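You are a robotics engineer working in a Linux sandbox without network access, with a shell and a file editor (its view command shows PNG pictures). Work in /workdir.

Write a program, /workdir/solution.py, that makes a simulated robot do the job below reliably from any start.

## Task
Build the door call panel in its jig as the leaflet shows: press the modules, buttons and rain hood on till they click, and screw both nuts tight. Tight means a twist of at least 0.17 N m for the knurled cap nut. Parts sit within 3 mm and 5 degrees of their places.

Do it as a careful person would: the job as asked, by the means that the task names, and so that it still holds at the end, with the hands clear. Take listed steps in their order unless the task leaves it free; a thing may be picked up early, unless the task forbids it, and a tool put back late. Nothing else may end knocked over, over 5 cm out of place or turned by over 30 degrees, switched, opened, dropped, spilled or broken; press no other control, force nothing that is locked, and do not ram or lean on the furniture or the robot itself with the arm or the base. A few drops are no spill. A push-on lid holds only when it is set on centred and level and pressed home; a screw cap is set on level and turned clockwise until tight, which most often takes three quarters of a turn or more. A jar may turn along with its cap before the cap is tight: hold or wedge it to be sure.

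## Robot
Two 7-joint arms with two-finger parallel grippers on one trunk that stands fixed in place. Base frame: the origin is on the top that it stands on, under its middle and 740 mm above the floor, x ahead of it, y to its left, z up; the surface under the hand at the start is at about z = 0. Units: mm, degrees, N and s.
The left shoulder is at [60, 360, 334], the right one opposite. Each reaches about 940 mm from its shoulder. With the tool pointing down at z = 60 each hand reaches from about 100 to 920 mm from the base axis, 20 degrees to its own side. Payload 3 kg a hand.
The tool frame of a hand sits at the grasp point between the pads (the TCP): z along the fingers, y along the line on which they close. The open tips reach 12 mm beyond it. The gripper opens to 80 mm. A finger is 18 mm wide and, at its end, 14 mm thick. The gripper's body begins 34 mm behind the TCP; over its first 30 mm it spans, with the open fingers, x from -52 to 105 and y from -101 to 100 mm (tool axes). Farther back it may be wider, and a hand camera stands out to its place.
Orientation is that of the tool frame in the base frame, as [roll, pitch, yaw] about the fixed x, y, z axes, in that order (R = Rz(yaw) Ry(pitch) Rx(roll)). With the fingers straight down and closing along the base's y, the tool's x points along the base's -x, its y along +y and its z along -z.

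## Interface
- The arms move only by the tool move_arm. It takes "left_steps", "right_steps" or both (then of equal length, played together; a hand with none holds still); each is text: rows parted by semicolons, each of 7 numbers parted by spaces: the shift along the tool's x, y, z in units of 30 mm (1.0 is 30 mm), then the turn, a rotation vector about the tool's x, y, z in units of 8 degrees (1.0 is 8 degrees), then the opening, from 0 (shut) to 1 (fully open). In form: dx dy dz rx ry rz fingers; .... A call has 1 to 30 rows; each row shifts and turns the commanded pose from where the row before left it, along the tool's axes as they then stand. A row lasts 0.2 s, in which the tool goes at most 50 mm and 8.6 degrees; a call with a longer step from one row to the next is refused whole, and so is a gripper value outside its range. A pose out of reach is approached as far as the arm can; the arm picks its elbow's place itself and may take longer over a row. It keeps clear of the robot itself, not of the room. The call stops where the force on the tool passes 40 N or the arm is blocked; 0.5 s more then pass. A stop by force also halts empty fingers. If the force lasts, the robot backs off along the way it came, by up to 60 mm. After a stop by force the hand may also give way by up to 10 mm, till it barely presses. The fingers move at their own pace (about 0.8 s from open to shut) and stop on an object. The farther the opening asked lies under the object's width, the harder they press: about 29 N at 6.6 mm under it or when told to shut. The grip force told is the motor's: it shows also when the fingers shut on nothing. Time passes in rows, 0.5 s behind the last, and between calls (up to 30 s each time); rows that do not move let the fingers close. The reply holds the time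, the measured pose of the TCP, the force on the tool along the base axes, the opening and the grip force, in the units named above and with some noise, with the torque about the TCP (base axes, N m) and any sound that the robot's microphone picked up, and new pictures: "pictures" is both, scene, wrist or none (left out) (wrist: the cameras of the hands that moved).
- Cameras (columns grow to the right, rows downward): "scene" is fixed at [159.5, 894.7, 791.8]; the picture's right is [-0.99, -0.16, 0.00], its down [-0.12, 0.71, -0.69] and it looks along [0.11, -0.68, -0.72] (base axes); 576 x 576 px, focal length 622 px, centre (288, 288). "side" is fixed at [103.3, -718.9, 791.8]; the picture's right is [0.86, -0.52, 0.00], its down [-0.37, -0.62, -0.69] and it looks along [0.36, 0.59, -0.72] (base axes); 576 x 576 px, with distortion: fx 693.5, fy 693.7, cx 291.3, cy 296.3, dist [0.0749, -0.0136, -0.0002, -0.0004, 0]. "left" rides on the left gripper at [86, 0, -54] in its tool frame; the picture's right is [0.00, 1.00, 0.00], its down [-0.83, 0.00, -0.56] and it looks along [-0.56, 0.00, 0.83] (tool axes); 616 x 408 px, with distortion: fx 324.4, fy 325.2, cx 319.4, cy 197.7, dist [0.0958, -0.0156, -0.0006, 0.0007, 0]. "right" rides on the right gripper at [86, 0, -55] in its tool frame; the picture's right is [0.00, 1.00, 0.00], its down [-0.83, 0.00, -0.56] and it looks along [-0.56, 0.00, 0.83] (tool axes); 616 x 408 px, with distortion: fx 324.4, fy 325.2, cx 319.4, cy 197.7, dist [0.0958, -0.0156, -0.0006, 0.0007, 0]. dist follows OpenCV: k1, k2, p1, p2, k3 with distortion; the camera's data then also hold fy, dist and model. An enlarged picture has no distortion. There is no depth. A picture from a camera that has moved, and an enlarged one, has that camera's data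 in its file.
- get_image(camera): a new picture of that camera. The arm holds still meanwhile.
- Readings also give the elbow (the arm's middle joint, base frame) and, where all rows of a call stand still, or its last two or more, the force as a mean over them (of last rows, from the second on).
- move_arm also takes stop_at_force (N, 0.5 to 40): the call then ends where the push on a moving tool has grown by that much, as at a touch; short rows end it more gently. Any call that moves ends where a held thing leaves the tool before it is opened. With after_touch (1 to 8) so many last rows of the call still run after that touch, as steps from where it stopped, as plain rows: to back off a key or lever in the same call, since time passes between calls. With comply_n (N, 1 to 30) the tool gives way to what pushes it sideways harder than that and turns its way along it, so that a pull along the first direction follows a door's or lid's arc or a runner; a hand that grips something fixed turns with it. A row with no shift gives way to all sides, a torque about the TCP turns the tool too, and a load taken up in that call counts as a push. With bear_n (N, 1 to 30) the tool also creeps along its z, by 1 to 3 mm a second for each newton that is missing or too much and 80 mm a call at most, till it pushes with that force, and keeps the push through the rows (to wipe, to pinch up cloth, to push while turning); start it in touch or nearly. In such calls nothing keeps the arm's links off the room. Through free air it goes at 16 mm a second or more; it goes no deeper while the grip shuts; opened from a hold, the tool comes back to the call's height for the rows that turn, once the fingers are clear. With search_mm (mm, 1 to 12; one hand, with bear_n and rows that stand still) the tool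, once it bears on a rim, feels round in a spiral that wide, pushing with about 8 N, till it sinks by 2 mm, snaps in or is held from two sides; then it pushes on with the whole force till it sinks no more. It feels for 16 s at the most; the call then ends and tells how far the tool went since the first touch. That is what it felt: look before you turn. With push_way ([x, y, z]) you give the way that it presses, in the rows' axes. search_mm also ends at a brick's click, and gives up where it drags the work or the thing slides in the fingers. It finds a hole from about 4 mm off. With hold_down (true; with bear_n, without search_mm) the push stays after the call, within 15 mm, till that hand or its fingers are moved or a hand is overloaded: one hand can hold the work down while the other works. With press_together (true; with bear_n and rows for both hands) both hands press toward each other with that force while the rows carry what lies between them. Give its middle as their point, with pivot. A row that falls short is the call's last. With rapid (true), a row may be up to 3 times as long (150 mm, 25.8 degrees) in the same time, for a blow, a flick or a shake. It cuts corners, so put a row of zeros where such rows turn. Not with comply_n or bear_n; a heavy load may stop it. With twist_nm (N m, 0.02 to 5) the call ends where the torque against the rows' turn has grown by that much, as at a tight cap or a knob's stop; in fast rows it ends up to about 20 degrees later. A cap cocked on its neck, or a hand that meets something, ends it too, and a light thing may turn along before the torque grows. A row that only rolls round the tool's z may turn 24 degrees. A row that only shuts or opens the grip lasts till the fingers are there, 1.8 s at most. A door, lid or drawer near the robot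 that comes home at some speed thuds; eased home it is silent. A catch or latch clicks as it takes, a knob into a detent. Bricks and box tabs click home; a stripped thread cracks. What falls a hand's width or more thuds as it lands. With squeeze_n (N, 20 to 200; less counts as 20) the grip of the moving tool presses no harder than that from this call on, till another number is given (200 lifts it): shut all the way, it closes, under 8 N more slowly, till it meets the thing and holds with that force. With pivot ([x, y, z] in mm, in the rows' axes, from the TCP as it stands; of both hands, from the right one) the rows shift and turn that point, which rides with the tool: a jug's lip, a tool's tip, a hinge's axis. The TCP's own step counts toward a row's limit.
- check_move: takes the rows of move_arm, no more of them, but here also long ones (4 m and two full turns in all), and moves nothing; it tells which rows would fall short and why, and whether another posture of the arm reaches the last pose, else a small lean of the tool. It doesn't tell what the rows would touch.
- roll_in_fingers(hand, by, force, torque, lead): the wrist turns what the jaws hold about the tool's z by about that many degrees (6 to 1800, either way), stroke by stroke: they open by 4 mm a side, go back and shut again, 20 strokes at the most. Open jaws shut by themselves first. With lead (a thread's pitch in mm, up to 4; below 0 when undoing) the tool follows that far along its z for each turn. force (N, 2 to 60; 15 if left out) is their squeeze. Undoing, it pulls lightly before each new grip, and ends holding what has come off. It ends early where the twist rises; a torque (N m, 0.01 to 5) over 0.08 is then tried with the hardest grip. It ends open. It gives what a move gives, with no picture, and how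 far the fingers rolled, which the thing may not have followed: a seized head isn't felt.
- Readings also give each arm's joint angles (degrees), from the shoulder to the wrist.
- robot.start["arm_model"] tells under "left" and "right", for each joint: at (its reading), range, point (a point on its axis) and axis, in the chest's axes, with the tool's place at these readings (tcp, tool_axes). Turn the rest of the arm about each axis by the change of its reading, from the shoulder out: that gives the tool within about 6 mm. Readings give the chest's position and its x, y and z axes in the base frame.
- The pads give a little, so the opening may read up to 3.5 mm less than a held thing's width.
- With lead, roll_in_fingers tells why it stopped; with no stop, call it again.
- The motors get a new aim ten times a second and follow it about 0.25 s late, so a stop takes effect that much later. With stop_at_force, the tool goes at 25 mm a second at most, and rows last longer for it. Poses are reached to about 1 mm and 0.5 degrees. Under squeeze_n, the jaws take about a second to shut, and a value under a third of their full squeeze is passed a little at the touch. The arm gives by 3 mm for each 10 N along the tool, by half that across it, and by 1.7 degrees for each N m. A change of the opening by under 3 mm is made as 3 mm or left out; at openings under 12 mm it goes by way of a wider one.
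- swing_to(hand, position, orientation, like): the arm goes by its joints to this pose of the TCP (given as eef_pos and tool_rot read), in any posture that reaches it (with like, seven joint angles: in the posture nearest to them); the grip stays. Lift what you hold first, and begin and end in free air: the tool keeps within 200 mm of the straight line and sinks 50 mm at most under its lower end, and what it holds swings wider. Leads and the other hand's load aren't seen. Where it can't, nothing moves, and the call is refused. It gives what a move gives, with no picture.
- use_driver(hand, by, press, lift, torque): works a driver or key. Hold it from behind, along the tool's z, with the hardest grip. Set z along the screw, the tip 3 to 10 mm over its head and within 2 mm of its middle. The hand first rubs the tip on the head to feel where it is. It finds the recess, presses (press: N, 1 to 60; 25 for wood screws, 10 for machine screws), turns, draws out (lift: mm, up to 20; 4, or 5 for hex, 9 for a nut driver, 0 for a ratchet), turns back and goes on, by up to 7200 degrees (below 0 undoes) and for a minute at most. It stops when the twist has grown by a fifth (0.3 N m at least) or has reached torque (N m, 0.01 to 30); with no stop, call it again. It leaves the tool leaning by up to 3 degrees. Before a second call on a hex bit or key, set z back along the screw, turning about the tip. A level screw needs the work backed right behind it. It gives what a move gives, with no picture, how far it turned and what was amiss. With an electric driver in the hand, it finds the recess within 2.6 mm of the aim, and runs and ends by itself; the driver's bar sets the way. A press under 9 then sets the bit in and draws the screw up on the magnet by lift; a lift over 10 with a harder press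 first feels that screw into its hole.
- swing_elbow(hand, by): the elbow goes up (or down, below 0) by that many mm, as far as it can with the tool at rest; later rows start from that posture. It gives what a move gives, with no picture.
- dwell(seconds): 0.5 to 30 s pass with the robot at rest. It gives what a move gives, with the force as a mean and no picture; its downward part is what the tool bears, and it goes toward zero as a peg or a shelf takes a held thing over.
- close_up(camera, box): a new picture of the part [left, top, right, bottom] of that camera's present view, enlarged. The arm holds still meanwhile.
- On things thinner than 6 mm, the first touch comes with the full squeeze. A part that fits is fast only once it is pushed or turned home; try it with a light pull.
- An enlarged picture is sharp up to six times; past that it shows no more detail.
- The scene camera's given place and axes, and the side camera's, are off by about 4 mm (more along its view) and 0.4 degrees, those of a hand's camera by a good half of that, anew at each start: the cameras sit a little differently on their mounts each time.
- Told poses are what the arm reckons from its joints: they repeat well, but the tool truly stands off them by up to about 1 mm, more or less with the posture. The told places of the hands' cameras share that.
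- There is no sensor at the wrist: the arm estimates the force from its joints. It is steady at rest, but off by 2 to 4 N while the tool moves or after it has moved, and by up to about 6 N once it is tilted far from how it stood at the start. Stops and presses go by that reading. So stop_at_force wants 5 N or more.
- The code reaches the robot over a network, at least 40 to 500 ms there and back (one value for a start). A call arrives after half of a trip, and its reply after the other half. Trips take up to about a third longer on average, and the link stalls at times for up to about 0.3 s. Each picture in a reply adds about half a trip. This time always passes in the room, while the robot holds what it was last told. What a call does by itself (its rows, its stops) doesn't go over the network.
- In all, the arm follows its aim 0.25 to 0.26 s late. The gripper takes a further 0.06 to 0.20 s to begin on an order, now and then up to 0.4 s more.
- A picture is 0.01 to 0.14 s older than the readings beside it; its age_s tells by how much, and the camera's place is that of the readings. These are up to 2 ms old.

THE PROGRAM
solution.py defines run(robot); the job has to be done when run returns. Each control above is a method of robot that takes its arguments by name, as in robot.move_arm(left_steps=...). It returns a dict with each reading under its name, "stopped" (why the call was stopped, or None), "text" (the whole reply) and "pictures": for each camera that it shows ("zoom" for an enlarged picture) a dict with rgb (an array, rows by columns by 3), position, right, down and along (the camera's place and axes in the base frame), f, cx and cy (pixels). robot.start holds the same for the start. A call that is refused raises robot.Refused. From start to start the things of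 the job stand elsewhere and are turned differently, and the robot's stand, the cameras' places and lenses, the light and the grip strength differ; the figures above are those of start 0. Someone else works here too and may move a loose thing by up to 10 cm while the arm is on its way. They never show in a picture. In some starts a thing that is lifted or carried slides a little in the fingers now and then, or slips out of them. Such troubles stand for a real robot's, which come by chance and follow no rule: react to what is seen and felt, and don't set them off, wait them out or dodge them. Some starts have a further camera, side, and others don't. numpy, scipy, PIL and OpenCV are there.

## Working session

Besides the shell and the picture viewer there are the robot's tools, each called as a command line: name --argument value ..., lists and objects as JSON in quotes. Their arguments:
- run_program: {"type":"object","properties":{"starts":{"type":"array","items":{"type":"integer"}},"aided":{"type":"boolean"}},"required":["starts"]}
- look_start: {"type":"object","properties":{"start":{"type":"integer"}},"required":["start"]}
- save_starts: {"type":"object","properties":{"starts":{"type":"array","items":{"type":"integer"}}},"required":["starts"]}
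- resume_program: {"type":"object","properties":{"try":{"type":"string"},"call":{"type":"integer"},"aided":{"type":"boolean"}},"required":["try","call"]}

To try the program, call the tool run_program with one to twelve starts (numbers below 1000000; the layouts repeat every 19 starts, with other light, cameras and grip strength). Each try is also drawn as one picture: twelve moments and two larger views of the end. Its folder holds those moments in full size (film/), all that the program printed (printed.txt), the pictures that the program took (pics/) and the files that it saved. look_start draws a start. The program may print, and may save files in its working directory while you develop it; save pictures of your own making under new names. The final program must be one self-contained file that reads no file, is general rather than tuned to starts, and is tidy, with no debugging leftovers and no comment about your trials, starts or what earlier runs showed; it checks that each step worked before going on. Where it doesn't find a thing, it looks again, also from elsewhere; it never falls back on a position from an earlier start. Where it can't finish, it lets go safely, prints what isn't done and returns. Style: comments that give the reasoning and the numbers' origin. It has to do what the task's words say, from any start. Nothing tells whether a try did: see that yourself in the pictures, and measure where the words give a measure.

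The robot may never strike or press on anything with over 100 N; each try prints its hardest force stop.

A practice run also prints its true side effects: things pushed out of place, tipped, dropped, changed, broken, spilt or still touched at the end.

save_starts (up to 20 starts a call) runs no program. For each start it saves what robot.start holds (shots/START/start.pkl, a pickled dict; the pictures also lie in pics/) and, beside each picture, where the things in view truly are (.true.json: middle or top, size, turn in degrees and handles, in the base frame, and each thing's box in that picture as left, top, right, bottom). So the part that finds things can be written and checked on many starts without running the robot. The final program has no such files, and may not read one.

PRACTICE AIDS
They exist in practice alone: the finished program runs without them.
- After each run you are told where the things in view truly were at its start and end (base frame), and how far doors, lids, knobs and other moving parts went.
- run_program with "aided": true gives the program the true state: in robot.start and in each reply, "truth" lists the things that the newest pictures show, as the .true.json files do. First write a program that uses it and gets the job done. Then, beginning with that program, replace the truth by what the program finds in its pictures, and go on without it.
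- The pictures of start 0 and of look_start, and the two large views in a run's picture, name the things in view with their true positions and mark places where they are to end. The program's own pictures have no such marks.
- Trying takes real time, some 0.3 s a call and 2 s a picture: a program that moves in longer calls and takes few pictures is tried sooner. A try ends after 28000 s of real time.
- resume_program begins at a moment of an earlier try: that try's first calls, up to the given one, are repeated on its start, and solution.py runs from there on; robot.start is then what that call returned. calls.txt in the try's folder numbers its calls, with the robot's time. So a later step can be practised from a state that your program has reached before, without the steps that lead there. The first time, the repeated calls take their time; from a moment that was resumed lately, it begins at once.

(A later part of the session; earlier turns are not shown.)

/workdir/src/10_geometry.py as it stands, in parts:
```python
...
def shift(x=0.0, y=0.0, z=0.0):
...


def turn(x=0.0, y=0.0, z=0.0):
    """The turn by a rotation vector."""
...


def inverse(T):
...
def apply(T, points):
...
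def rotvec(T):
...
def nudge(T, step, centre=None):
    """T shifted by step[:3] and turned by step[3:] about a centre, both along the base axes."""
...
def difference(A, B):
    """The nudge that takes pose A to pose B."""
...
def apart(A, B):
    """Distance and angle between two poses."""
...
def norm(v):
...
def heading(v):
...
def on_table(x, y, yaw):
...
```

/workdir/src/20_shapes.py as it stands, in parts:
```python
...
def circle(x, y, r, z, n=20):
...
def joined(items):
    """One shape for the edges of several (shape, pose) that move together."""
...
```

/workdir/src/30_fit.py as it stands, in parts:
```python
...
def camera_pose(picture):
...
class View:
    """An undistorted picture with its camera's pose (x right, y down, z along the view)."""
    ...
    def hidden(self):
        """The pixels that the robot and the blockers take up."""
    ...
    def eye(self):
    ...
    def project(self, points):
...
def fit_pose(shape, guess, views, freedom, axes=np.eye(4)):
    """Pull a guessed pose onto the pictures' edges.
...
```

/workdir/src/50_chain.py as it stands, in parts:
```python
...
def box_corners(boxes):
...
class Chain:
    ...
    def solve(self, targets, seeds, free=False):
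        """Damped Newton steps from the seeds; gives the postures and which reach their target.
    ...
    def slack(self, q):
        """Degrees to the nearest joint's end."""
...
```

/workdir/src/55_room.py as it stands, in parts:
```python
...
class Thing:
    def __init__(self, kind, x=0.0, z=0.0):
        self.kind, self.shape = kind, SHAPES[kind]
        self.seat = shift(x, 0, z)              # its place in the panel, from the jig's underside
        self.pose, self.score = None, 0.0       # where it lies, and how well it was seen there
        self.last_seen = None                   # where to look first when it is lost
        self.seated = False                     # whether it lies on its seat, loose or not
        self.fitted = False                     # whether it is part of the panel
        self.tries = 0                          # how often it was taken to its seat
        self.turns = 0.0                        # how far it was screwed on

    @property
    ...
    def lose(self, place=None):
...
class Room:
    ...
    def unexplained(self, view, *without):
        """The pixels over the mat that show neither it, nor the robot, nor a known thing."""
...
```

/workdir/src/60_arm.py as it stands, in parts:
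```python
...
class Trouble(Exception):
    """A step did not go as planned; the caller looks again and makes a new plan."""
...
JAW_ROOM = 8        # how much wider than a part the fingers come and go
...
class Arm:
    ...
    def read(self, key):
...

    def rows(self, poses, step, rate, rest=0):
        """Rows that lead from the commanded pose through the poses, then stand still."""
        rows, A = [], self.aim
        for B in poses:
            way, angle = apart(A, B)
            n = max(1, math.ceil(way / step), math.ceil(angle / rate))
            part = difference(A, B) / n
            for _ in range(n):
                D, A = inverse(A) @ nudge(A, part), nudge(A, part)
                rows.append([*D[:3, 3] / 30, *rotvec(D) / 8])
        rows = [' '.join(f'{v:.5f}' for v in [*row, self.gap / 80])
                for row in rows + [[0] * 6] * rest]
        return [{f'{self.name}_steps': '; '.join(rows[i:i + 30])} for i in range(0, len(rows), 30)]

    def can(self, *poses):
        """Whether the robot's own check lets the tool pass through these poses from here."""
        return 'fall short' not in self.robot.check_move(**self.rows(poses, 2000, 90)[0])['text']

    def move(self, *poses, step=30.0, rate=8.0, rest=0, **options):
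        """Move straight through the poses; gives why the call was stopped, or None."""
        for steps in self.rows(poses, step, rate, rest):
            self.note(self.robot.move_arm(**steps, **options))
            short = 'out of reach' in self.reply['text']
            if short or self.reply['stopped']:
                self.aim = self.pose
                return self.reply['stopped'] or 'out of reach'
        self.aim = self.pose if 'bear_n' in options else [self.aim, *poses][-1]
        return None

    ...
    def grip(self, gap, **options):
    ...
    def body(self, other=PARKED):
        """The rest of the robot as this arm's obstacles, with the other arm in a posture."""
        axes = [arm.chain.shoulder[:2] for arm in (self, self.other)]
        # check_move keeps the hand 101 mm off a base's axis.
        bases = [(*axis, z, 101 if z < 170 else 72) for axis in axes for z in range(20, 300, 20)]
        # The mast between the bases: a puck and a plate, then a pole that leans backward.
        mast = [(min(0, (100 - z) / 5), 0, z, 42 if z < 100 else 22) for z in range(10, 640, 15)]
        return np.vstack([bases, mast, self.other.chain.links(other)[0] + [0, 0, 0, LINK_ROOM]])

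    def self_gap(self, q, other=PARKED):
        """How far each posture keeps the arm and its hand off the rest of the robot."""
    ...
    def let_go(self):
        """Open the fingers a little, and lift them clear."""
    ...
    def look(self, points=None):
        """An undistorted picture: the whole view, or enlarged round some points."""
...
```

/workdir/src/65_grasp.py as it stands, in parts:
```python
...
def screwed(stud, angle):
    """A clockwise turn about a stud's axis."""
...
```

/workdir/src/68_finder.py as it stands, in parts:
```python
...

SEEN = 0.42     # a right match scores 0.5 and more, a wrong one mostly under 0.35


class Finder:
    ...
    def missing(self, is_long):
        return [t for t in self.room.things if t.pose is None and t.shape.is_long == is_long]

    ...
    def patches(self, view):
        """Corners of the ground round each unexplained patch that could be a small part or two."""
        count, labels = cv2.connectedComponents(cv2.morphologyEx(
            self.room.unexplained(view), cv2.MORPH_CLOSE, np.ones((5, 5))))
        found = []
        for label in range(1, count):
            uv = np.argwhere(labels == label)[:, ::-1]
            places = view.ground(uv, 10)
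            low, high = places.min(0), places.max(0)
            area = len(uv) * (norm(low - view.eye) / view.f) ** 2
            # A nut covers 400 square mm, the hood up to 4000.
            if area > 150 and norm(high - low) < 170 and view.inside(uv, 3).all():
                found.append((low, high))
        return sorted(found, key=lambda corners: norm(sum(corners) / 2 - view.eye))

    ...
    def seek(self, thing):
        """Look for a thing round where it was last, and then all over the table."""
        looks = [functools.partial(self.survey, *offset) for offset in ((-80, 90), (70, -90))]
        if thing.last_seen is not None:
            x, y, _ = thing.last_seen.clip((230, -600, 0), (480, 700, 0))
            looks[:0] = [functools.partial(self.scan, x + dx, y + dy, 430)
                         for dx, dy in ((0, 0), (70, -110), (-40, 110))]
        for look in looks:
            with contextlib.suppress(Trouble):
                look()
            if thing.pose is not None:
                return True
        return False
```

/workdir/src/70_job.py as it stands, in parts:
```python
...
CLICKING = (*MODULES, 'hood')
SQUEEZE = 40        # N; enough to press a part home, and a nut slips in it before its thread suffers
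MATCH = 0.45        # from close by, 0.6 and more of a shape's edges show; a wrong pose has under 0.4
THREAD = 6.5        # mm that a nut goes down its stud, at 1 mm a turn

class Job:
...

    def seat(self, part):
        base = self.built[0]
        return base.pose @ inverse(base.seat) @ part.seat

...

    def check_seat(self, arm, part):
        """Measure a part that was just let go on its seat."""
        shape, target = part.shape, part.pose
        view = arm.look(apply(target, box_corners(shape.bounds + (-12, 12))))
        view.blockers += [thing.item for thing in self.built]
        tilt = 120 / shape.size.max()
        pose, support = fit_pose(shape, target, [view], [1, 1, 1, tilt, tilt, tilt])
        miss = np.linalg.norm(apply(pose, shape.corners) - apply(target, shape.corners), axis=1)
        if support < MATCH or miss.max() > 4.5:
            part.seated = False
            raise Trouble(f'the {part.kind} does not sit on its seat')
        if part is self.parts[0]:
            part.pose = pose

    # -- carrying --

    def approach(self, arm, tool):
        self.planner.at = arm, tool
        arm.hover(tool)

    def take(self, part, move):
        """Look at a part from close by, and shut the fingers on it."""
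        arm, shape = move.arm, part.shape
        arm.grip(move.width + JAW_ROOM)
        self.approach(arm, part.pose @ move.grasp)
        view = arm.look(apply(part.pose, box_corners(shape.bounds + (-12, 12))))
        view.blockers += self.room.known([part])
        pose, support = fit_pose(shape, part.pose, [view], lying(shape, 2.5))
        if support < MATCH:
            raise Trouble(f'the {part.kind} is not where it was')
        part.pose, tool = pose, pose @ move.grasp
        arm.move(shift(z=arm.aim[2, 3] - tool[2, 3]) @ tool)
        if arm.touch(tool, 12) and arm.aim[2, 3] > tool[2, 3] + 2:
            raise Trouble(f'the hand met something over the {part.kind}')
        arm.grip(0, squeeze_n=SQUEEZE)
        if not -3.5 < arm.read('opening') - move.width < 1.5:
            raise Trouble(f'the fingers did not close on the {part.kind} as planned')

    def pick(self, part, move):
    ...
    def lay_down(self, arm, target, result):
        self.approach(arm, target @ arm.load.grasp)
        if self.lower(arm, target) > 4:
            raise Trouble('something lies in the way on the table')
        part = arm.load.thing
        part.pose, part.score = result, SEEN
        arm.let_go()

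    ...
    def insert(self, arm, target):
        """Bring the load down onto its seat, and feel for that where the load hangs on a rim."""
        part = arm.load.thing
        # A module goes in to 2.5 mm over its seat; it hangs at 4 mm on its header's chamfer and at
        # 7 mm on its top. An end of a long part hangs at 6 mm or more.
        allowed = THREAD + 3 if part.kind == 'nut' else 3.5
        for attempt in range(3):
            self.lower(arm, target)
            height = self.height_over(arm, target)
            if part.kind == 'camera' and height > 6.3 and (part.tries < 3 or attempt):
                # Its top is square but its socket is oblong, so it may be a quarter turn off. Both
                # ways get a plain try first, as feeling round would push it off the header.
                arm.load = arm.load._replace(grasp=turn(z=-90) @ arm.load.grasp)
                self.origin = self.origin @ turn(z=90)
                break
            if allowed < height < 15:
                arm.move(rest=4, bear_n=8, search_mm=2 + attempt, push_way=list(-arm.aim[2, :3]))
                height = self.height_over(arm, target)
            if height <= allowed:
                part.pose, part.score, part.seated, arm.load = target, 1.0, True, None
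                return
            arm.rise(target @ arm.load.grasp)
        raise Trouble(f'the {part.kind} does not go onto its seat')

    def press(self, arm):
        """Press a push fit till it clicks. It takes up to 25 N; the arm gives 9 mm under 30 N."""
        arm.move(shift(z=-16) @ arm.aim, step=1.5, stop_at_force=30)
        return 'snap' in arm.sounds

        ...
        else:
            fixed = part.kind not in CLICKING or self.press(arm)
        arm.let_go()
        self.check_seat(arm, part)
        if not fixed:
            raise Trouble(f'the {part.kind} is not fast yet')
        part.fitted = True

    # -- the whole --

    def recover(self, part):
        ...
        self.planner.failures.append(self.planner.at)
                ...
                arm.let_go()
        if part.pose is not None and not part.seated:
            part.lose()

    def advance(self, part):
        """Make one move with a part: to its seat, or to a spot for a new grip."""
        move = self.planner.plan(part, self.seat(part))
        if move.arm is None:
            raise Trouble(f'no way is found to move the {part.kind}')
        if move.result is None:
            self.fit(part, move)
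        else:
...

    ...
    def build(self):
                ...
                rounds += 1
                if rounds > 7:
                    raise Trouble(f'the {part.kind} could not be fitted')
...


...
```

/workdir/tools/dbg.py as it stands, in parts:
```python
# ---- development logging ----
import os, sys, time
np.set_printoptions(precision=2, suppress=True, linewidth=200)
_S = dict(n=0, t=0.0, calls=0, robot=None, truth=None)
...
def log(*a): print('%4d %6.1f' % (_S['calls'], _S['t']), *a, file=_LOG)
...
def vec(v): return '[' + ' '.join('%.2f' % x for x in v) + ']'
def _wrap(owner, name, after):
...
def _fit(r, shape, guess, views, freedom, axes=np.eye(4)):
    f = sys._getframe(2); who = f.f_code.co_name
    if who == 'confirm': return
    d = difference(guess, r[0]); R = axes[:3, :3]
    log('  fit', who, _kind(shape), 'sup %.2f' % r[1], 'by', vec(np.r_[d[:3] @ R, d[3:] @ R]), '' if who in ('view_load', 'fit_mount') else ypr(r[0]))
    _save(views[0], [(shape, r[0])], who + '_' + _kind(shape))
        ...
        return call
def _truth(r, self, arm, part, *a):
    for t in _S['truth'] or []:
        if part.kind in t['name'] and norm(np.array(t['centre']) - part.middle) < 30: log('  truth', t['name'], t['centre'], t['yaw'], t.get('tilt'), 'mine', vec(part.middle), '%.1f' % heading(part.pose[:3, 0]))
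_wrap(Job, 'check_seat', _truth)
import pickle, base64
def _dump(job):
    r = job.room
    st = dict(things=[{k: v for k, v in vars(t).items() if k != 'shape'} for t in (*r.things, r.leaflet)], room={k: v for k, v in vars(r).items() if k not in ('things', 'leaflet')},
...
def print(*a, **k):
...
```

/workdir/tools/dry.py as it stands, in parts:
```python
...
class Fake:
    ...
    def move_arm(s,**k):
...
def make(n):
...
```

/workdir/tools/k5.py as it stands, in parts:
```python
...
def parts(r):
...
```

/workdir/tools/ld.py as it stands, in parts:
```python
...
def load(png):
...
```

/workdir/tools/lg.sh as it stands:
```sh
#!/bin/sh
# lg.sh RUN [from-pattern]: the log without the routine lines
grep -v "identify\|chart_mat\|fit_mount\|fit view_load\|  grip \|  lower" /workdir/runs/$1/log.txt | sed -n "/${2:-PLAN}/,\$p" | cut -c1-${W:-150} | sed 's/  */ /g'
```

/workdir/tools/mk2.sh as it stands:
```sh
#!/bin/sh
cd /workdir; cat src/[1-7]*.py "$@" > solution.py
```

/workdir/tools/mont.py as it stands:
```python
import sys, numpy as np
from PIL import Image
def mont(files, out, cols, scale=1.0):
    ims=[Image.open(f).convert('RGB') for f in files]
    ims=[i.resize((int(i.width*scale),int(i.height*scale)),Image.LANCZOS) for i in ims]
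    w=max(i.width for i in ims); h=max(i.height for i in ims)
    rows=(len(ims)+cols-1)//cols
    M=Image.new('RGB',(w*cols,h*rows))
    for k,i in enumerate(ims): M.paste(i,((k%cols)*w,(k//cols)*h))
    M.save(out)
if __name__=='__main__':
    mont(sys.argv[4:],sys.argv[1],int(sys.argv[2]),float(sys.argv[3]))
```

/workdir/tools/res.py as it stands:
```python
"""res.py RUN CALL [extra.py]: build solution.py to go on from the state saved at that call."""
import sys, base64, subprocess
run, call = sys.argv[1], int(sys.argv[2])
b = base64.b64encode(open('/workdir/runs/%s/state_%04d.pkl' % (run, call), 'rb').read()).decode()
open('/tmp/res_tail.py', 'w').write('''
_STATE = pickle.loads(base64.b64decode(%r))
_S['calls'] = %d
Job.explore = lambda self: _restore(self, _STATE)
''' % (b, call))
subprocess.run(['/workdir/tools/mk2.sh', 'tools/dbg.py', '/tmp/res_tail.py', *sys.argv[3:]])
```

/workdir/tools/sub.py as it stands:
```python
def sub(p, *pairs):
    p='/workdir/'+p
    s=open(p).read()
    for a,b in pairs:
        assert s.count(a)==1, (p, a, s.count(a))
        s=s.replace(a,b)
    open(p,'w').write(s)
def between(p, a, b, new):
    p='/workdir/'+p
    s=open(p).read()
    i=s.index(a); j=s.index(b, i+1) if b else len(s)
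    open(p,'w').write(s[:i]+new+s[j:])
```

```bash
cd /workdir; cat > solution.py <<'EOF'
def run(robot):
    def go(row, n=30, times=3):
        a = robot.dwell(seconds=0.5)
        for _ in range(times):
            robot.move_arm(right_steps='; '.join([row] * n))
        b = robot.dwell(seconds=0.5)
        print(row, n * times, [round(q - p, 2) for p, q in zip(a['right_eef_pos'], b['right_eef_pos'])], b['right_tool_rot'], 'asked', [round(float(v) * 30 * n * times, 2) for v in row.split()[:3]])
    go('0 0 -0.00046 0 0 0 1')
    go('0 0 -0.0006 0 0 0 1')
    go('0 0 -0.0014 0 0 0 1')
    go('0 0 -0.0044 0 0 0 1')
    go('0 0 -0.0014 0 0 0.1 1')
    go('0 0 -0.0044 0 0 -0.1 1')
    go('0.0014 0.0024 -0.0144 0 0 0 1')
    go('0 0 -0.00046 0 0 0.625 1', 28, 1)
    go('0 0 -0.0014 0 0 -0.625 1', 28, 1)
    go('0 0 -0.0044 0 0 1 1', 18, 1)
    go('0 0 -0.0144 0 0 -1 1', 18, 1)
EOF
python3 tools/mont.py /tmp/m.png 3 0.7 runs/034_start18/o1094*.jpg runs/034_start18/o1240*.jpg runs/034_start18/o1352*.jpg runs/034_start18/o0934*.jpg runs/034_start18/o1076*.jpg runs/034_start18/o0804*.jpg
```

```text
(no output)
```

run_program --starts '[18]' --aided true

```text
start 18: the program ran to its end; ended at 190 s after 47 calls; force stops 0; side effects: none; picture: runs/035_start18/film.png
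truly, at the start (base frame, mm): panel backplate middle [345.0, 41.0, 21.0], turned -96.0 degrees; long bus board middle [322.0, 329.0, 9.0], turned -51.0 degrees; panel fascia middle [456.0, 91.0, 10.0], turned -89.0 degrees; camera module middle [460.0, -260.0, 13.0], turned 108.0 degrees; speaker module middle [363.0, -207.0, 13.0], turned 60.0 degrees; red flat button middle [487.0, -194.0, 9.0], turned -22.0 degrees; yellow flat button middle [432.0, -330.0, 9.0], turned 47.0 degrees; green flat button middle [173.0, -79.0, 9.0], turned 138.0 degrees; blue flat button middle [431.0, -190.0, 9.0], turned 97.0 degrees; reader module middle [489.0, -110.0, 13.0], turned 141.0 degrees; knurled cap nut middle [279.0, -226.0, 7.0], turned -1.0 degrees; knurled cap nut middle [359.0, -431.0, 7.0], turned 85.0 degrees; rain hood middle [70.0, -211.0, 17.0], turned 42.0 degrees; leaflet middle [666.0, 24.0, 133.0], turned -93.0 degrees; sealed screw tub middle [696.0, -450.0, 32.0], turned -86.0 degrees
truly, at the end (base frame, mm): panel backplate middle [345.0, 41.0, 21.0], turned -96.0 degrees; long bus board middle [322.0, 329.0, 9.0], turned -51.0 degrees; panel fascia middle [456.0, 91.0, 10.0], turned -89.0 degrees; camera module middle [460.0, -260.0, 13.0], turned 108.0 degrees; speaker module middle [363.0, -207.0, 13.0], turned 60.0 degrees; red flat button middle [487.0, -194.0, 9.0], turned -22.0 degrees; yellow flat button middle [432.0, -330.0, 9.0], turned 47.0 degrees; green flat button middle [173.0, -79.0, 9.0], turned 138.0 degrees; blue flat button middle [431.0, -190.0, 9.0], turned 97.0 degrees; reader module middle [489.0, -110.0, 13.0], turned 141.0 degrees; knurled cap nut middle [279.0, -226.0, 7.0], turned -1.0 degrees; knurled cap nut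 middle [359.0, -431.0, 7.0], turned 85.0 degrees; rain hood middle [70.0, -211.0, 17.0], turned 42.0 degrees; leaflet middle [666.0, 24.0, 133.0], turned -93.0 degrees
0 0 -0.00046 0 0 0 1 90 [0.0, 0.0, 0.0] [180.0, -0.1, -179.9] asked [0.0, 0.0, -1.24]
0 0 -0.0006 0 0 0 1 90 [0.0, 0.0, 0.0] [180.0, -0.1, -179.9] asked [0.0, 0.0, -1.62]
0 0 -0.0014 0 0 0 1 90 [0.0, 0.0, 0.0] [180.0, -0.1, -179.9] asked [0.0, 0.0, -3.78]
0 0 -0.0044 0 0 0 1 90 [-0.3, 0.1, 8.8] [180.0, -0.1, -179.9] asked [0.0, 0.0, -11.88]
0 0 -0.0014 0 0 0.1 1 90 [0.1, 0.1, 0.2] [-179.9, 0.1, 108.1] asked [0.0, 0.0, -3.78]
0 0 -0.0044 0 0 -0.1 1 90 [-0.2, 0.1, 9.0] [-180.0, 0.1, 179.9] asked [0.0, 0.0, -11.88]
0.0014 0.0024 -0.0144 0 0 0 1 90 [-0.5, 9.0, 36.6] [-180.0, 0.1, 179.9] asked [3.78, 6.48, -38.88]
0 0 -0.00046 0 0 0.625 1 28 [0.5, -0.3, -0.8] [-179.9, 0.0, 40.1] asked [0.0, 0.0, -0.39]
0 0 -0.0014 0 0 -0.625 1 28 [0.3, 0.0, 0.1] [-180.0, -0.1, -179.8] asked [0.0, 0.0, -1.18]
0 0 -0.0044 0 0 1 1 18 [0.1, 0.4, 2.1] [179.9, 0.2, 36.2] asked [0.0, 0.0, -2.38]
0 0 -0.0144 0 0 -1 1 18 [-0.3, -0.2, 7.2] [179.8, 0.0, -180.0] asked [0.0, 0.0, -7.78]
```

View /tmp/m.png

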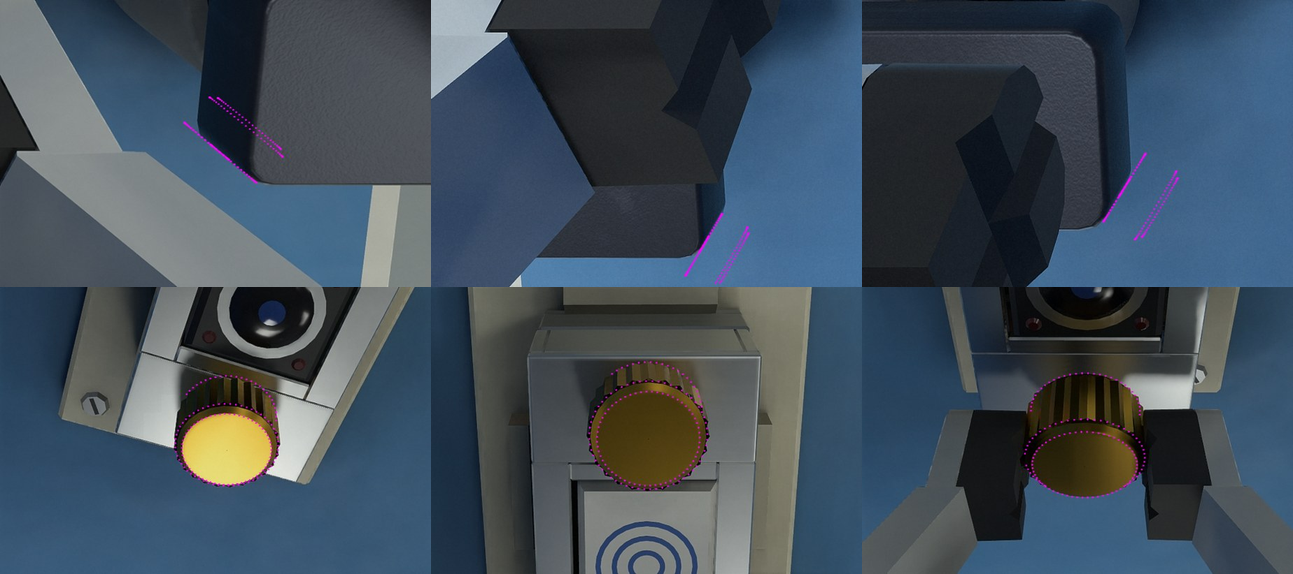

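```bash
cd /workdir/runs/034_start18; ls pics | wc -l; ls pics | sed -n '20,60p' | tr '\n' ' '; cat ../../tools/mont.py; cat ../../tools/ld.py
```

```text
214
1159_zoom.png 1161_zoom.json 1161_zoom.png 1163_zoom.json 1163_zoom.png 1165_zoom.json 1165_zoom.png 1201_zoom.json 1201_zoom.png 1203_zoom.json 1203_zoom.png 1205_zoom.json 1205_zoom.png 1224_zoom.json 1224_zoom.png 1226_zoom.json 1226_zoom.png 1228_zoom.json 1228_zoom.png 1245_zoom.json 1245_zoom.png 1247_zoom.json 1247_zoom.png 1249_zoom.json 1249_zoom.png 1251_zoom.json 1251_zoom.png 1259_zoom.json 1259_zoom.png 1264_zoom.json 1264_zoom.png 1279_zoom.json 1279_zoom.png 1284_zoom.json 1284_zoom.png 1288_zoom.json 1288_zoom.png 1290_zoom.json 1290_zoom.png 1292_zoom.json 1292_zoom.png import sys, numpy as np
from PIL import Image
def mont(files, out, cols, scale=1.0):
    ims=[Image.open(f).convert('RGB') for f in files]
    ims=[i.resize((int(i.width*scale),int(i.height*scale)),Image.LANCZOS) for i in ims]
    w=max(i.width for i in ims); h=max(i.height for i in ims)
    rows=(len(ims)+cols-1)//cols
    M=Image.new('RGB',(w*cols,h*rows))
    for k,i in enumerate(ims): M.paste(i,((k%cols)*w,(k//cols)*h))
    M.save(out)
if __name__=='__main__':
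    mont(sys.argv[4:],sys.argv[1],int(sys.argv[2]),float(sys.argv[3]))
import json, numpy as np, glob
from PIL import Image
def load(png):
    c=json.load(open(png[:-4]+'.json'))
    c={k:(np.array(v) if isinstance(v,list) else v) for k,v in c.items()}
    c['rgb']=np.array(Image.open(png).convert('RGB'))
    return c
def ray(c,u,v):
    return c['along']+c['right']*(u-c['cx'])/c['f']+c['down']*(v-c['cy'])/c.get('fy',c['f'])
def hit(c,u,v,axis,val):
    d=ray(c,u,v); return c['position']+d*(val-c['position'][axis])/d[axis]
```

```bash
cd /workdir/tools; cat > /tmp/t.py <<'EOF'
import sys; sys.path.insert(0,'/workdir/tools')
from dry import *
from ld import load
r,job=make(18); L,R=job.arms
fs=[]; seen=[]
for f in sorted(glob.glob('/workdir/runs/034_start18/pics/*_zoom.png')):
    c=load(f)
    if c['f']<400 and c['position'][2]>400 and abs(c['position'][1])<330 and all(norm(c['position']-p)>30 for p in seen):
        seen.append(c['position']); v=View(c,camera_pose(c)); v.robot=L.body()
        uv=v.project(np.array([[0,0,0.]]))[0]
        im=v.rgb.copy(); m=v.hidden.astype(np.uint8)
        cs,_=cv2.findContours(m,cv2.RETR_LIST,cv2.CHAIN_APPROX_NONE); cv2.drawContours(im,cs,-1,(255,0,255),1)
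        for p in [(0,0,0),(50,0,0),(50,50,0),(50,-50,0),(0,100,0),(0,-100,0),(100,0,0)]:
            u,w=v.project(np.array([p],float))[0]; cv2.circle(im,(int(u),int(w)),2,(255,255,0),-1)
        im=cv2.copyMakeBorder(im,200,200,200,200,cv2.BORDER_CONSTANT); u,w=(uv+200).astype(int)
        im=cv2.resize(im[max(w-110,0):w+110,max(u-110,0):u+110],None,fx=2,fy=2,interpolation=cv2.INTER_CUBIC)
        n='/tmp/v%d.png'%len(fs); Image.fromarray(im).save(n); fs.append(n); print(f[-13:],c['position'].round())
from mont import mont
mont(fs[:6],'/tmp/m.png',3)
EOF
python3 /tmp/t.py
```

```text
1152_zoom.png [256. -80. 432.]
1159_zoom.png [ 326. -190.  432.]
1201_zoom.png [231.  71. 430.]
1224_zoom.png [301. -38. 432.]
1245_zoom.png [191. 182. 430.]
1264_zoom.png [271. 309. 520.]
1284_zoom.png [270. -20. 523.]
1341_zoom.png [ 230. -102.  433.]
1469_zoom.png [190.  39. 432.]
1577_zoom.png [ 300. -213.  432.]
1583_zoom.png [190.   7. 432.]
1672_zoom.png [421. 129. 520.]
1690_zoom.png [ 420. -201.  523.]
```

View /tmp/m.png

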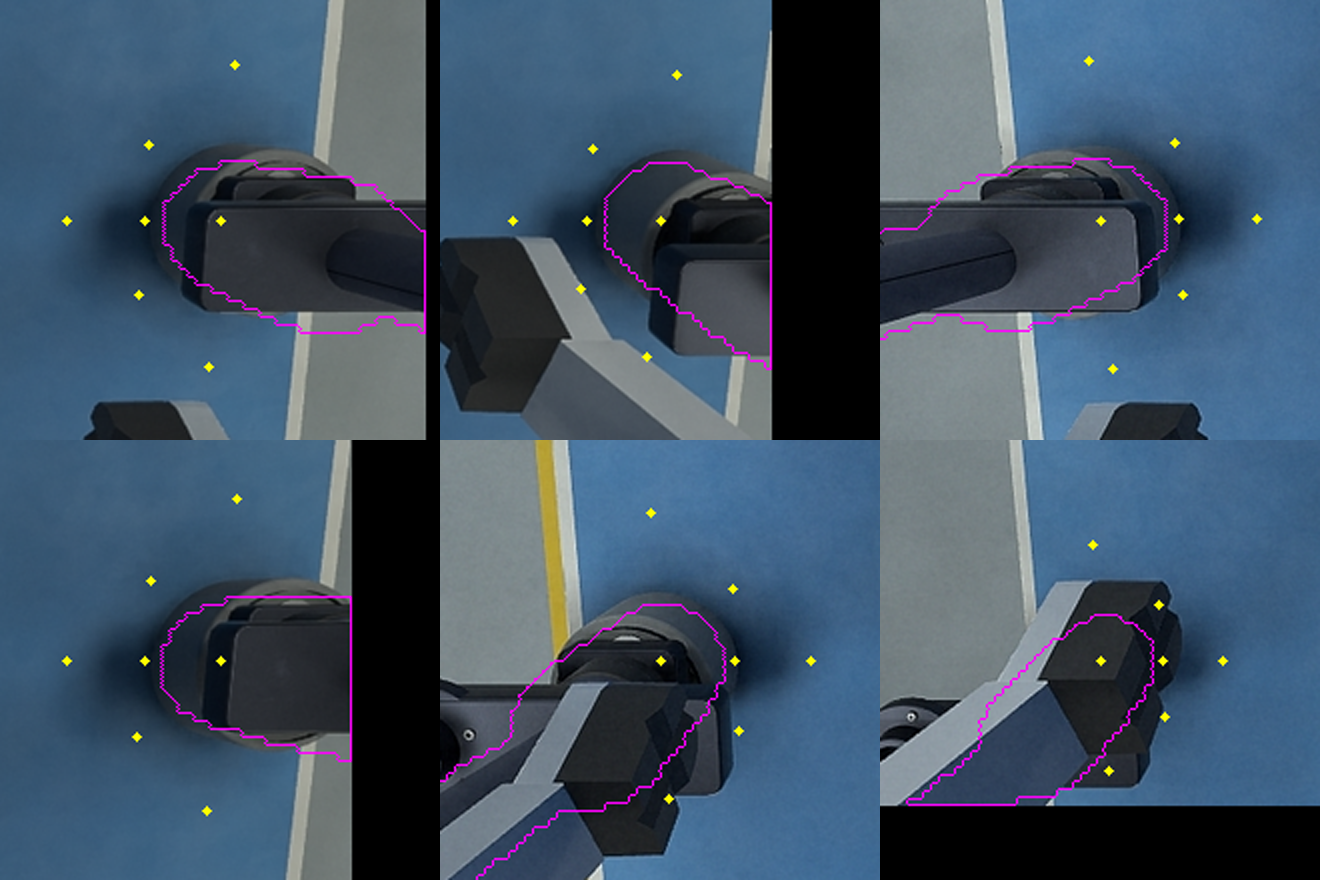

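```bash
cd /workdir/runs; grep -h "identify" 02[5-9]*/log.txt 03[0-3]*/log.txt 2>/dev/null | awk '$5+0>0.36 {k[$6]=k[$6]" "$5} END{for(i in k) print i, k[i]}' | python3 -c "
import sys,numpy as np
for l in sys.stdin:
    k,*v=l.split(); v=np.sort(np.array(v,float)); print(k,len(v),v[:12],np.median(v))"; ls -d 02[5-9]* | wc -l
```

```text
camera 11 [0.6  0.64 0.65 0.66 0.68 0.69 0.69 0.71 0.71 0.73 0.76] 0.69
nut 24 [0.37 0.37 0.38 0.39 0.45 0.45 0.45 0.52 0.6  0.66 0.67 0.75] 0.75
board 19 [0.48 0.49 0.49 0.5  0.51 0.52 0.57 0.59 0.61 0.63 0.65 0.65] 0.63
red 8 [0.7  0.71 0.75 0.77 0.81 0.82 0.82 0.84] 0.79
fascia 31 [0.37 0.37 0.38 0.38 0.38 0.39 0.39 0.39 0.4  0.41 0.41 0.42] 0.82
yellow 9 [0.67 0.7  0.71 0.73 0.74 0.8  0.81 0.81 0.81] 0.74
speaker 9 [0.41 0.76 0.79 0.79 0.79 0.79 0.79 0.87 0.88] 0.79
backplate 42 [0.37 0.37 0.39 0.4  0.4  0.41 0.41 0.42 0.42 0.42 0.42 0.43] 0.48
reader 8 [0.62 0.67 0.68 0.71 0.75 0.75 0.75 0.76] 0.73
hood 11 [0.37 0.37 0.45 0.68 0.69 0.73 0.75 0.78 0.78 0.78 0.79] 0.73
jig 22 [0.39 0.39 0.41 0.6  0.68 0.72 0.74 0.78 0.78 0.79 0.79 0.79] 0.79
green 8 [0.74 0.76 0.76 0.76 0.77 0.79 0.79 0.8 ] 0.765
blue 9 [0.39 0.68 0.68 0.69 0.69 0.75 0.76 0.77 0.79] 0.69
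8
```

```bash
cd /workdir/tools; cat > /tmp/e.py <<'EOF'
from sub import *
between('src/60_arm.py', '    def rows(self', '    def can(', '''    def rows(self, poses, step, rate, rest=0):
        """Calls whose rows lead from the commanded pose through the poses, then stand still."""
        rows, at = [], self.aim
        for A, B in zip((self.aim, *poses), poses):
            way, angle = apart(A, B)
            n = max(1, math.ceil(way / step), math.ceil(angle / rate))
            for i in range(n):
                # The robot rounds a row to 0.1 mm, so each one makes up for the one before.
                D = inverse(at) @ nudge(A, difference(A, B) * (i + 1) / n)
                by, about = D[:3, 3].round(1), rotvec(D).round(1)
                at = at @ shift(*by) @ turn(*about)
                rows.append([*by / 30, *about / 8])
        rows = [' '.join(f'{v:.5f}' for v in [*row, self.gap / 80])
                for row in rows + [[0] * 6] * rest]
        return [{f'{self.name}_steps': '; '.join(rows[i:i + 30])} for i in range(0, len(rows), 30)]

''')
sub('src/60_arm.py', ("step=30.0, rate=8.0,", "step=30.0, rate=8.3,"),
 ("""        # The mast between the bases: a puck and a plate, then a pole that leans backward.
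        mast = [(min(0, (100 - z) / 5), 0, z, 42 if z < 100 else 22) for z in range(10, 640, 15)]
""", """        # The mast between the bases: a puck, a plate on it, and a pole that leans backward.
        mast = [*[(0, 0, z, 50) for z in (10, 40)], *[(x, 0, 92, 39) for x in range(45, -90, -25)],
                *[((100 - z) / 5, 0, z, 22) for z in range(115, 640, 15)]]
"""))
sub('src/68_finder.py', ("SEEN = 0.42     # a right match scores 0.5 and more, a wrong one mostly under 0.35\n",
  "# A right match mostly scores over 0.6, and a wrong one under 0.4. Between these two bounds, a\n# match counts only till a better one is found.\nSEEN, SURE = 0.42, 0.55\n"),
 ("if t.pose is None and t.shape.is_long == is_long]", "if t.score < SURE and t.shape.is_long == is_long]"),
 ("            self.room.unexplained(view), cv2.MORPH_CLOSE", "            self.room.unexplained(view, *self.missing(False)), cv2.MORPH_CLOSE"),
 ("""            if thing.pose is not None:
                return True
        return False""", """            if thing.score >= SURE:
                break
        return thing.pose is not None"""))
sub('src/55_room.py', ("        self.turns = 0.0                        # how far it was screwed on\n", ""))
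between('src/70_job.py', '    def check_seat(', '    # -- carrying', '''    def check_seat(self, arm, part):
        """Measure a part that was just let go on its seat; gives how far off that it is."""
        shape, guess = part.shape, part.pose
        view = arm.look(apply(guess, box_corners(shape.bounds + (-12, 12))))
        view.blockers += [thing.item for thing in self.built]
        for error in (1, 3):
            tilt = 120 * error / shape.size.max()
            part.pose, support = fit_pose(shape, shift(z=error - 1) @ guess, [view],
                                          [error] * 3 + [tilt] * 3)
            if support > MATCH:
                misses = apply(part.pose, shape.corners) - apply(guess, shape.corners)
                return np.linalg.norm(misses, axis=1).max()
        part.lose()
        raise Trouble(f'the {part.kind} does not show on its seat')

''')
EOF
python3 - < /tmp/e.py
```

```text
(no output)
```

```bash
cd /workdir/tools; cat > /tmp/e.py <<'EOF'
from sub import *
between('src/70_job.py', '    def seat(self', '    # -- carrying', '''    def seat(self, part, like=np.eye(4)):
        """Where a part belongs; of the ways that it may face there, the one most like a pose."""
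        base = self.built[0]
        seat = base.pose @ inverse(base.seat) @ part.seat
        return min((seat @ S for S in part.shape.symmetries), key=lambda T: apart(T, like)[1])

    def view_seat(self, arm, part):
        """Take a picture round a part's seat, and measure in it where the panel stands."""
        corners = box_corners(part.shape.bounds + [[[-45, 45], [-15, 15], [0, 0]]])
        view = arm.look(apply(self.seat(part), corners))
        built, base, fingers = self.built, self.built[0], view.blockers
        view.blockers = fingers + [part.item] * part.seated
        places = [inverse(base.pose) @ thing.pose for thing in built]
        panel = joined([(thing.shape, T) for thing, T in zip(built, places)])
        level = on_table(*base.pose[:2, 3], heading(base.pose[:3, 0])) @ base.seat
        error = 4 if base is self.jig else 1.2      # the jig has been seen from afar only
        pose, support = fit_pose(panel, level, [view], [error, error, 0.7, 0.05, 0.05, error / 4])
        if support < 0.7 * MATCH:       # many of the panel's edges lie in its own shade
            raise Trouble('the panel does not look as it should')
        for thing, T in zip(built, places):
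            thing.pose = pose @ T
        view.blockers = fingers + [thing.item for thing in built]
        return view

    def check_seat(self, arm, part):
        """Measure a part that was just let go; gives how far its corners are off their places."""
        view = self.view_seat(arm, part)
        shape, seat, tilt = part.shape, self.seat(part, part.pose), 120 / part.shape.size.max()
        # It lies either on its seat, or some mm higher and aslant.
        fits = [fit_pose(shape, shift(z=z) @ seat, [view], np.repeat([error, error * tilt], 3))
                for z, error in ((0, 1), (5, 2.5))]
        part.pose, support = max(fits, key=lambda fit: fit[1] + 0.03 * (fit is fits[0]))
        if support < MATCH:
            part.lose()
            raise Trouble(f'the {part.kind} does not show on its seat')
        misses = apply(part.pose, shape.corners) - apply(seat, shape.corners)
        return np.linalg.norm(misses, axis=1).max()

''')
sub('src/70_job.py', ("""        if support < MATCH:
            raise Trouble(f'the {part.kind} is not where it was')""", """        if support < MATCH:
            part.lose()
            raise Trouble(f'the {part.kind} is not where it was')"""),
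 ("""        part = arm.load.thing
        part.pose, part.score = result, SEEN
        arm.let_go()""", """        arm.load.thing.pose = result
        arm.let_go()"""),
 ("""                part.pose, part.score, part.seated, arm.load = target, 1.0, True, None
""", """                part.pose, arm.load = shift(z=height) @ target, None
                part.score, part.seated = 1.0, True
"""),
 ("""        if part.pose is not None and not part.seated:
            part.lose()

    def advance""", """
    def advance"""),
 ("""        if move.arm is None:
            raise Trouble(f'no way""", """        if move.arm is None:
            if not part.seated:
                part.lose()
            raise Trouble(f'no way"""))
between('src/70_job.py', '    def press(self', '    # -- the whole', '''    def press(self, arm, part):
        """Press a push fit till it clicks. It takes up to 25 N; the arm gives 9 mm under 30 N."""
        arm.move(shift(z=-16) @ arm.aim, step=1.5, stop_at_force=30)
        part.fast |= 'snap' in arm.sounds

    def free_turn(self, arm, stud, way):
        """The poses through which the hand can turn about a stud, clockwise or back."""
        q, poses = arm.joints, []
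        for angle in range(8, 170, 8):
            tool = screwed(stud, way * angle) @ arm.aim
            q, reached = arm.chain.solve(tool[None], q, free=True)
            if not reached[0] or arm.chain.slack(q)[0] < 4 or arm.self_gap(q)[0] < 0:
                break
            poses.append(tool)
        while poses and not arm.can(*poses):
            poses = poses[:-2]
        return poses

    def screw(self, arm, nut, move):
        """Turn a nut down stroke by stroke, till it stops the hand, and again after a new grip."""
        seat_z, was_stopped = self.seat(nut)[2, 3], False
        left = nut.pose[2, 3] - seat_z      # in mm, and so in turns
        for _ in range(60):
            start, poses = arm.aim, self.free_turn(arm, nut.pose, 1)
            # A millimetre too deep gives the 3 N that make the thread catch.
            poses = [shift(z=-1 - 8 * i / 360) @ T for i, T in enumerate(poses)]
            stopped = arm.move(*poses, twist_nm=TWIST)
            angle = apart(start, arm.pose)[1]
            left -= angle / 360
            nut.pose = shift(z=seat_z + max(left, 0) - nut.pose[2, 3]) @ nut.pose
            if stopped and was_stopped and angle < 50:
                nut.fast = 'torque' in stopped
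                return
            if left < -3.5:
                return
            was_stopped = stopped
            arm.grip(move.width + JAW_ROOM)
            # The next grip is the planned one, centred on the nut where it now stands.
            yaw = heading(arm.aim[:3, 1]) - heading((nut.pose @ move.grasp)[:3, 1])
            arm.move(nut.pose @ turn(z=yaw) @ move.grasp)
            arm.move(*self.free_turn(arm, nut.pose, -1))
            arm.grip(0, squeeze_n=SQUEEZE)
            if abs(arm.read('opening') - move.width) > 3:
                return

    def fit(self, part, move):
        """Take a part to its seat, unless it lies there already, and fix it there."""
        arm = move.arm
        arm.sounds = ''
        if part.seated:
            self.take(part, move)
        else:
            # The arm's errors change with its posture, so the seat is measured in the one that counts.
            arm.grip(move.width + JAW_ROOM)
            self.approach(arm, move.target @ move.grasp)
            self.view_seat(arm, part)
            target = self.seat(part, move.target)
            self.pick(part, move)
            self.approach(arm, target @ arm.load.grasp)
            part.tries, part.fast = part.tries + 1, False
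            self.insert(arm, target)
        if part.kind == 'nut':
            self.screw(arm, part, move)
        elif part.kind in CLICKING:
            self.press(arm, part)
        else:
            part.fast = True
        arm.let_go()
        miss = self.check_seat(arm, part)
        if miss > 3 or not part.fast:
            # A part that only lacks its last push or turns stays there; any other is taken off.
            part.seated = part.kind in CLICKING and miss < 4.5 or part.kind == 'nut' and miss < THREAD + 3
            raise Trouble(f'the {part.kind} is not home yet')
        if part is not self.parts[0]:
            part.pose = self.seat(part, part.pose)
        part.fitted = True

''')
sub('src/70_job.py', ("THREAD = 6.5 ", "TWIST = 0.35        # N m; twice what the nuts need, as the arm's estimate of it is rough\nTHREAD = 6.5 "))
sub('src/55_room.py', ("        self.fitted = False ", "        self.fast = False                       # whether it has clicked, or got tight\n        self.fitted = False "))
between('tools/dbg.py', 'def _truth(r', 'import pickle', '''def _truth(r, self, arm, part, *a):
    seat = self.seat(part, part.pose); d = difference(seat, part.pose); R = self.jig.pose[:3, :3]
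    t = [t for t in _S['truth'] or [] if part.kind in t['name'] and norm(np.array(t['centre']) - part.middle) < 30]
    log('  CHECK', part.kind, 'miss %.1f' % r, vec(np.r_[d[:3] @ R, d[3:] @ R]), 'fast', part.fast, *([t[0]['centre'], t[0]['yaw'], t[0].get('tilt')] if t else []))
_wrap(Job, 'check_seat', _truth)
_wrap(Job, 'free_turn', lambda r, self, arm, stud, way: way > 0 and log('  stroke', 8 * len(r), 'z %.1f aim %.1f nut %.1f' % (arm.pose[2, 3], arm.aim[2, 3], stud[2, 3]), 'F', arm.read('contact_force'), 'o', arm.read('opening')))
''')
sub('tools/dbg.py', ("import os, sys, time\n", "import os, sys, time, warnings\nwarnings.simplefilter('ignore')\n"),
 ("    if who == 'confirm': return\n", "    if who == 'confirm': return\n    if who == '<listcomp>': who = 'check_seat'\n"))
sub('tools/lg.sh', ('\\|  lower"', '\\|  lower\\|fit check_seat\\|fit take\\|  stroke"'))
EOF
python3 - < /tmp/e.py; cd ..; grep -n "to_seat\|self.seat(" src/*.py | head -20; python3 tools/res.py 033_start18 736; python3 -c "import ast;ast.parse(open('solution.py').read())"; cd tools; OMP_NUM_THREADS=1 python3 dry.py 18
```

```text
src/65_grasp.py:118:    def to_seat(self, thing, pose, seat):
src/65_grasp.py:177:        best = self.to_seat(thing, pose, seat)
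src/65_grasp.py:187:                cost = move.cost + 2 + self.to_seat(thing, move.result, seat).cost
src/70_job.py:43:        view = arm.look(apply(self.seat(part), corners))
src/70_job.py:61:        shape, seat, tilt = part.shape, self.seat(part, part.pose), 120 / part.shape.size.max()
src/70_job.py:184:        seat_z, was_stopped = self.seat(nut)[2, 3], False
src/70_job.py:220:            target = self.seat(part, move.target)
src/70_job.py:238:            part.pose = self.seat(part, part.pose)
src/70_job.py:261:        move = self.planner.plan(part, self.seat(part))
18 T54 sw213 gre l 9.1 w30 l0/0>(380,-93) | nut r 5.8 w22 l-15/-15
```

```bash
cd /workdir; sed -i "s/nut.fast = 'torque' in stopped/nut.fast = 'torque' in stopped and left < 2/" src/70_job.py; sed -i 's/rounds > 7/rounds > 3/' src/70_job.py; python3 tools/res.py 033_start18 736; sed -i 's/rounds > 3/rounds > 7/' src/70_job.py
```

```text
(no output)
```

resume_program --try "033_start18" --call 736 --aided true

```text
start 18: the program ran to its end; ended at 1971 s after 402 calls; force stops 0; side effects: none; picture: runs/036_start18/film.png
truly, at the start (base frame, mm): panel backplate middle [345.0, 41.0, 21.0], turned -96.0 degrees; long bus board middle [322.0, 329.0, 9.0], turned -51.0 degrees; panel fascia middle [456.0, 91.0, 10.0], turned -89.0 degrees; camera module middle [460.0, -260.0, 13.0], turned 108.0 degrees; speaker module middle [363.0, -207.0, 13.0], turned 60.0 degrees; red flat button middle [487.0, -194.0, 9.0], turned -22.0 degrees; yellow flat button middle [432.0, -330.0, 9.0], turned 47.0 degrees; green flat button middle [173.0, -79.0, 9.0], turned 138.0 degrees; blue flat button middle [431.0, -190.0, 9.0], turned 97.0 degrees; reader module middle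 [489.0, -110.0, 13.0], turned 141.0 degrees; knurled cap nut middle [279.0, -226.0, 7.0], turned -1.0 degrees; knurled cap nut middle [359.0, -431.0, 7.0], turned 85.0 degrees; rain hood middle [70.0, -211.0, 17.0], turned 42.0 degrees; leaflet middle [666.0, 24.0, 133.0], turned -93.0 degrees; sealed screw tub middle [696.0, -450.0, 32.0], turned -86.0 degrees
truly, at the end (base frame, mm): panel backplate middle [256.0, 50.0, 31.0], turned -90.0 degrees; long bus board middle [256.0, 50.0, 29.0], turned -90.0 degrees; panel fascia middle [256.0, 50.0, 36.0], turned -90.0 degrees; camera module middle [257.0, 148.0, 35.0], turned -90.0 degrees; speaker module middle [256.0, 110.0, 35.0], turned -90.0 degrees; red flat button middle [256.0, 58.0, 35.0], turned 89.0 degrees; yellow flat button middle [256.0, 36.0, 35.0], turned -90.0 degrees; green flat button middle [256.0, 14.0, 35.0], turned 90.0 degrees; blue flat button middle [256.0, -8.0, 35.0], turned -91.0 degrees; reader module middle [256.0, -43.0, 35.0], turned -90.0 degrees; knurled cap nut middle [256.0, 179.0, 52.0], turned -135.0 degrees; rain hood middle [257.0, 168.0, 54.0], turned -90.0 degrees; leaflet middle [666.0, 24.0, 133.0], turned -93.0 degrees
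The panel is built.
```

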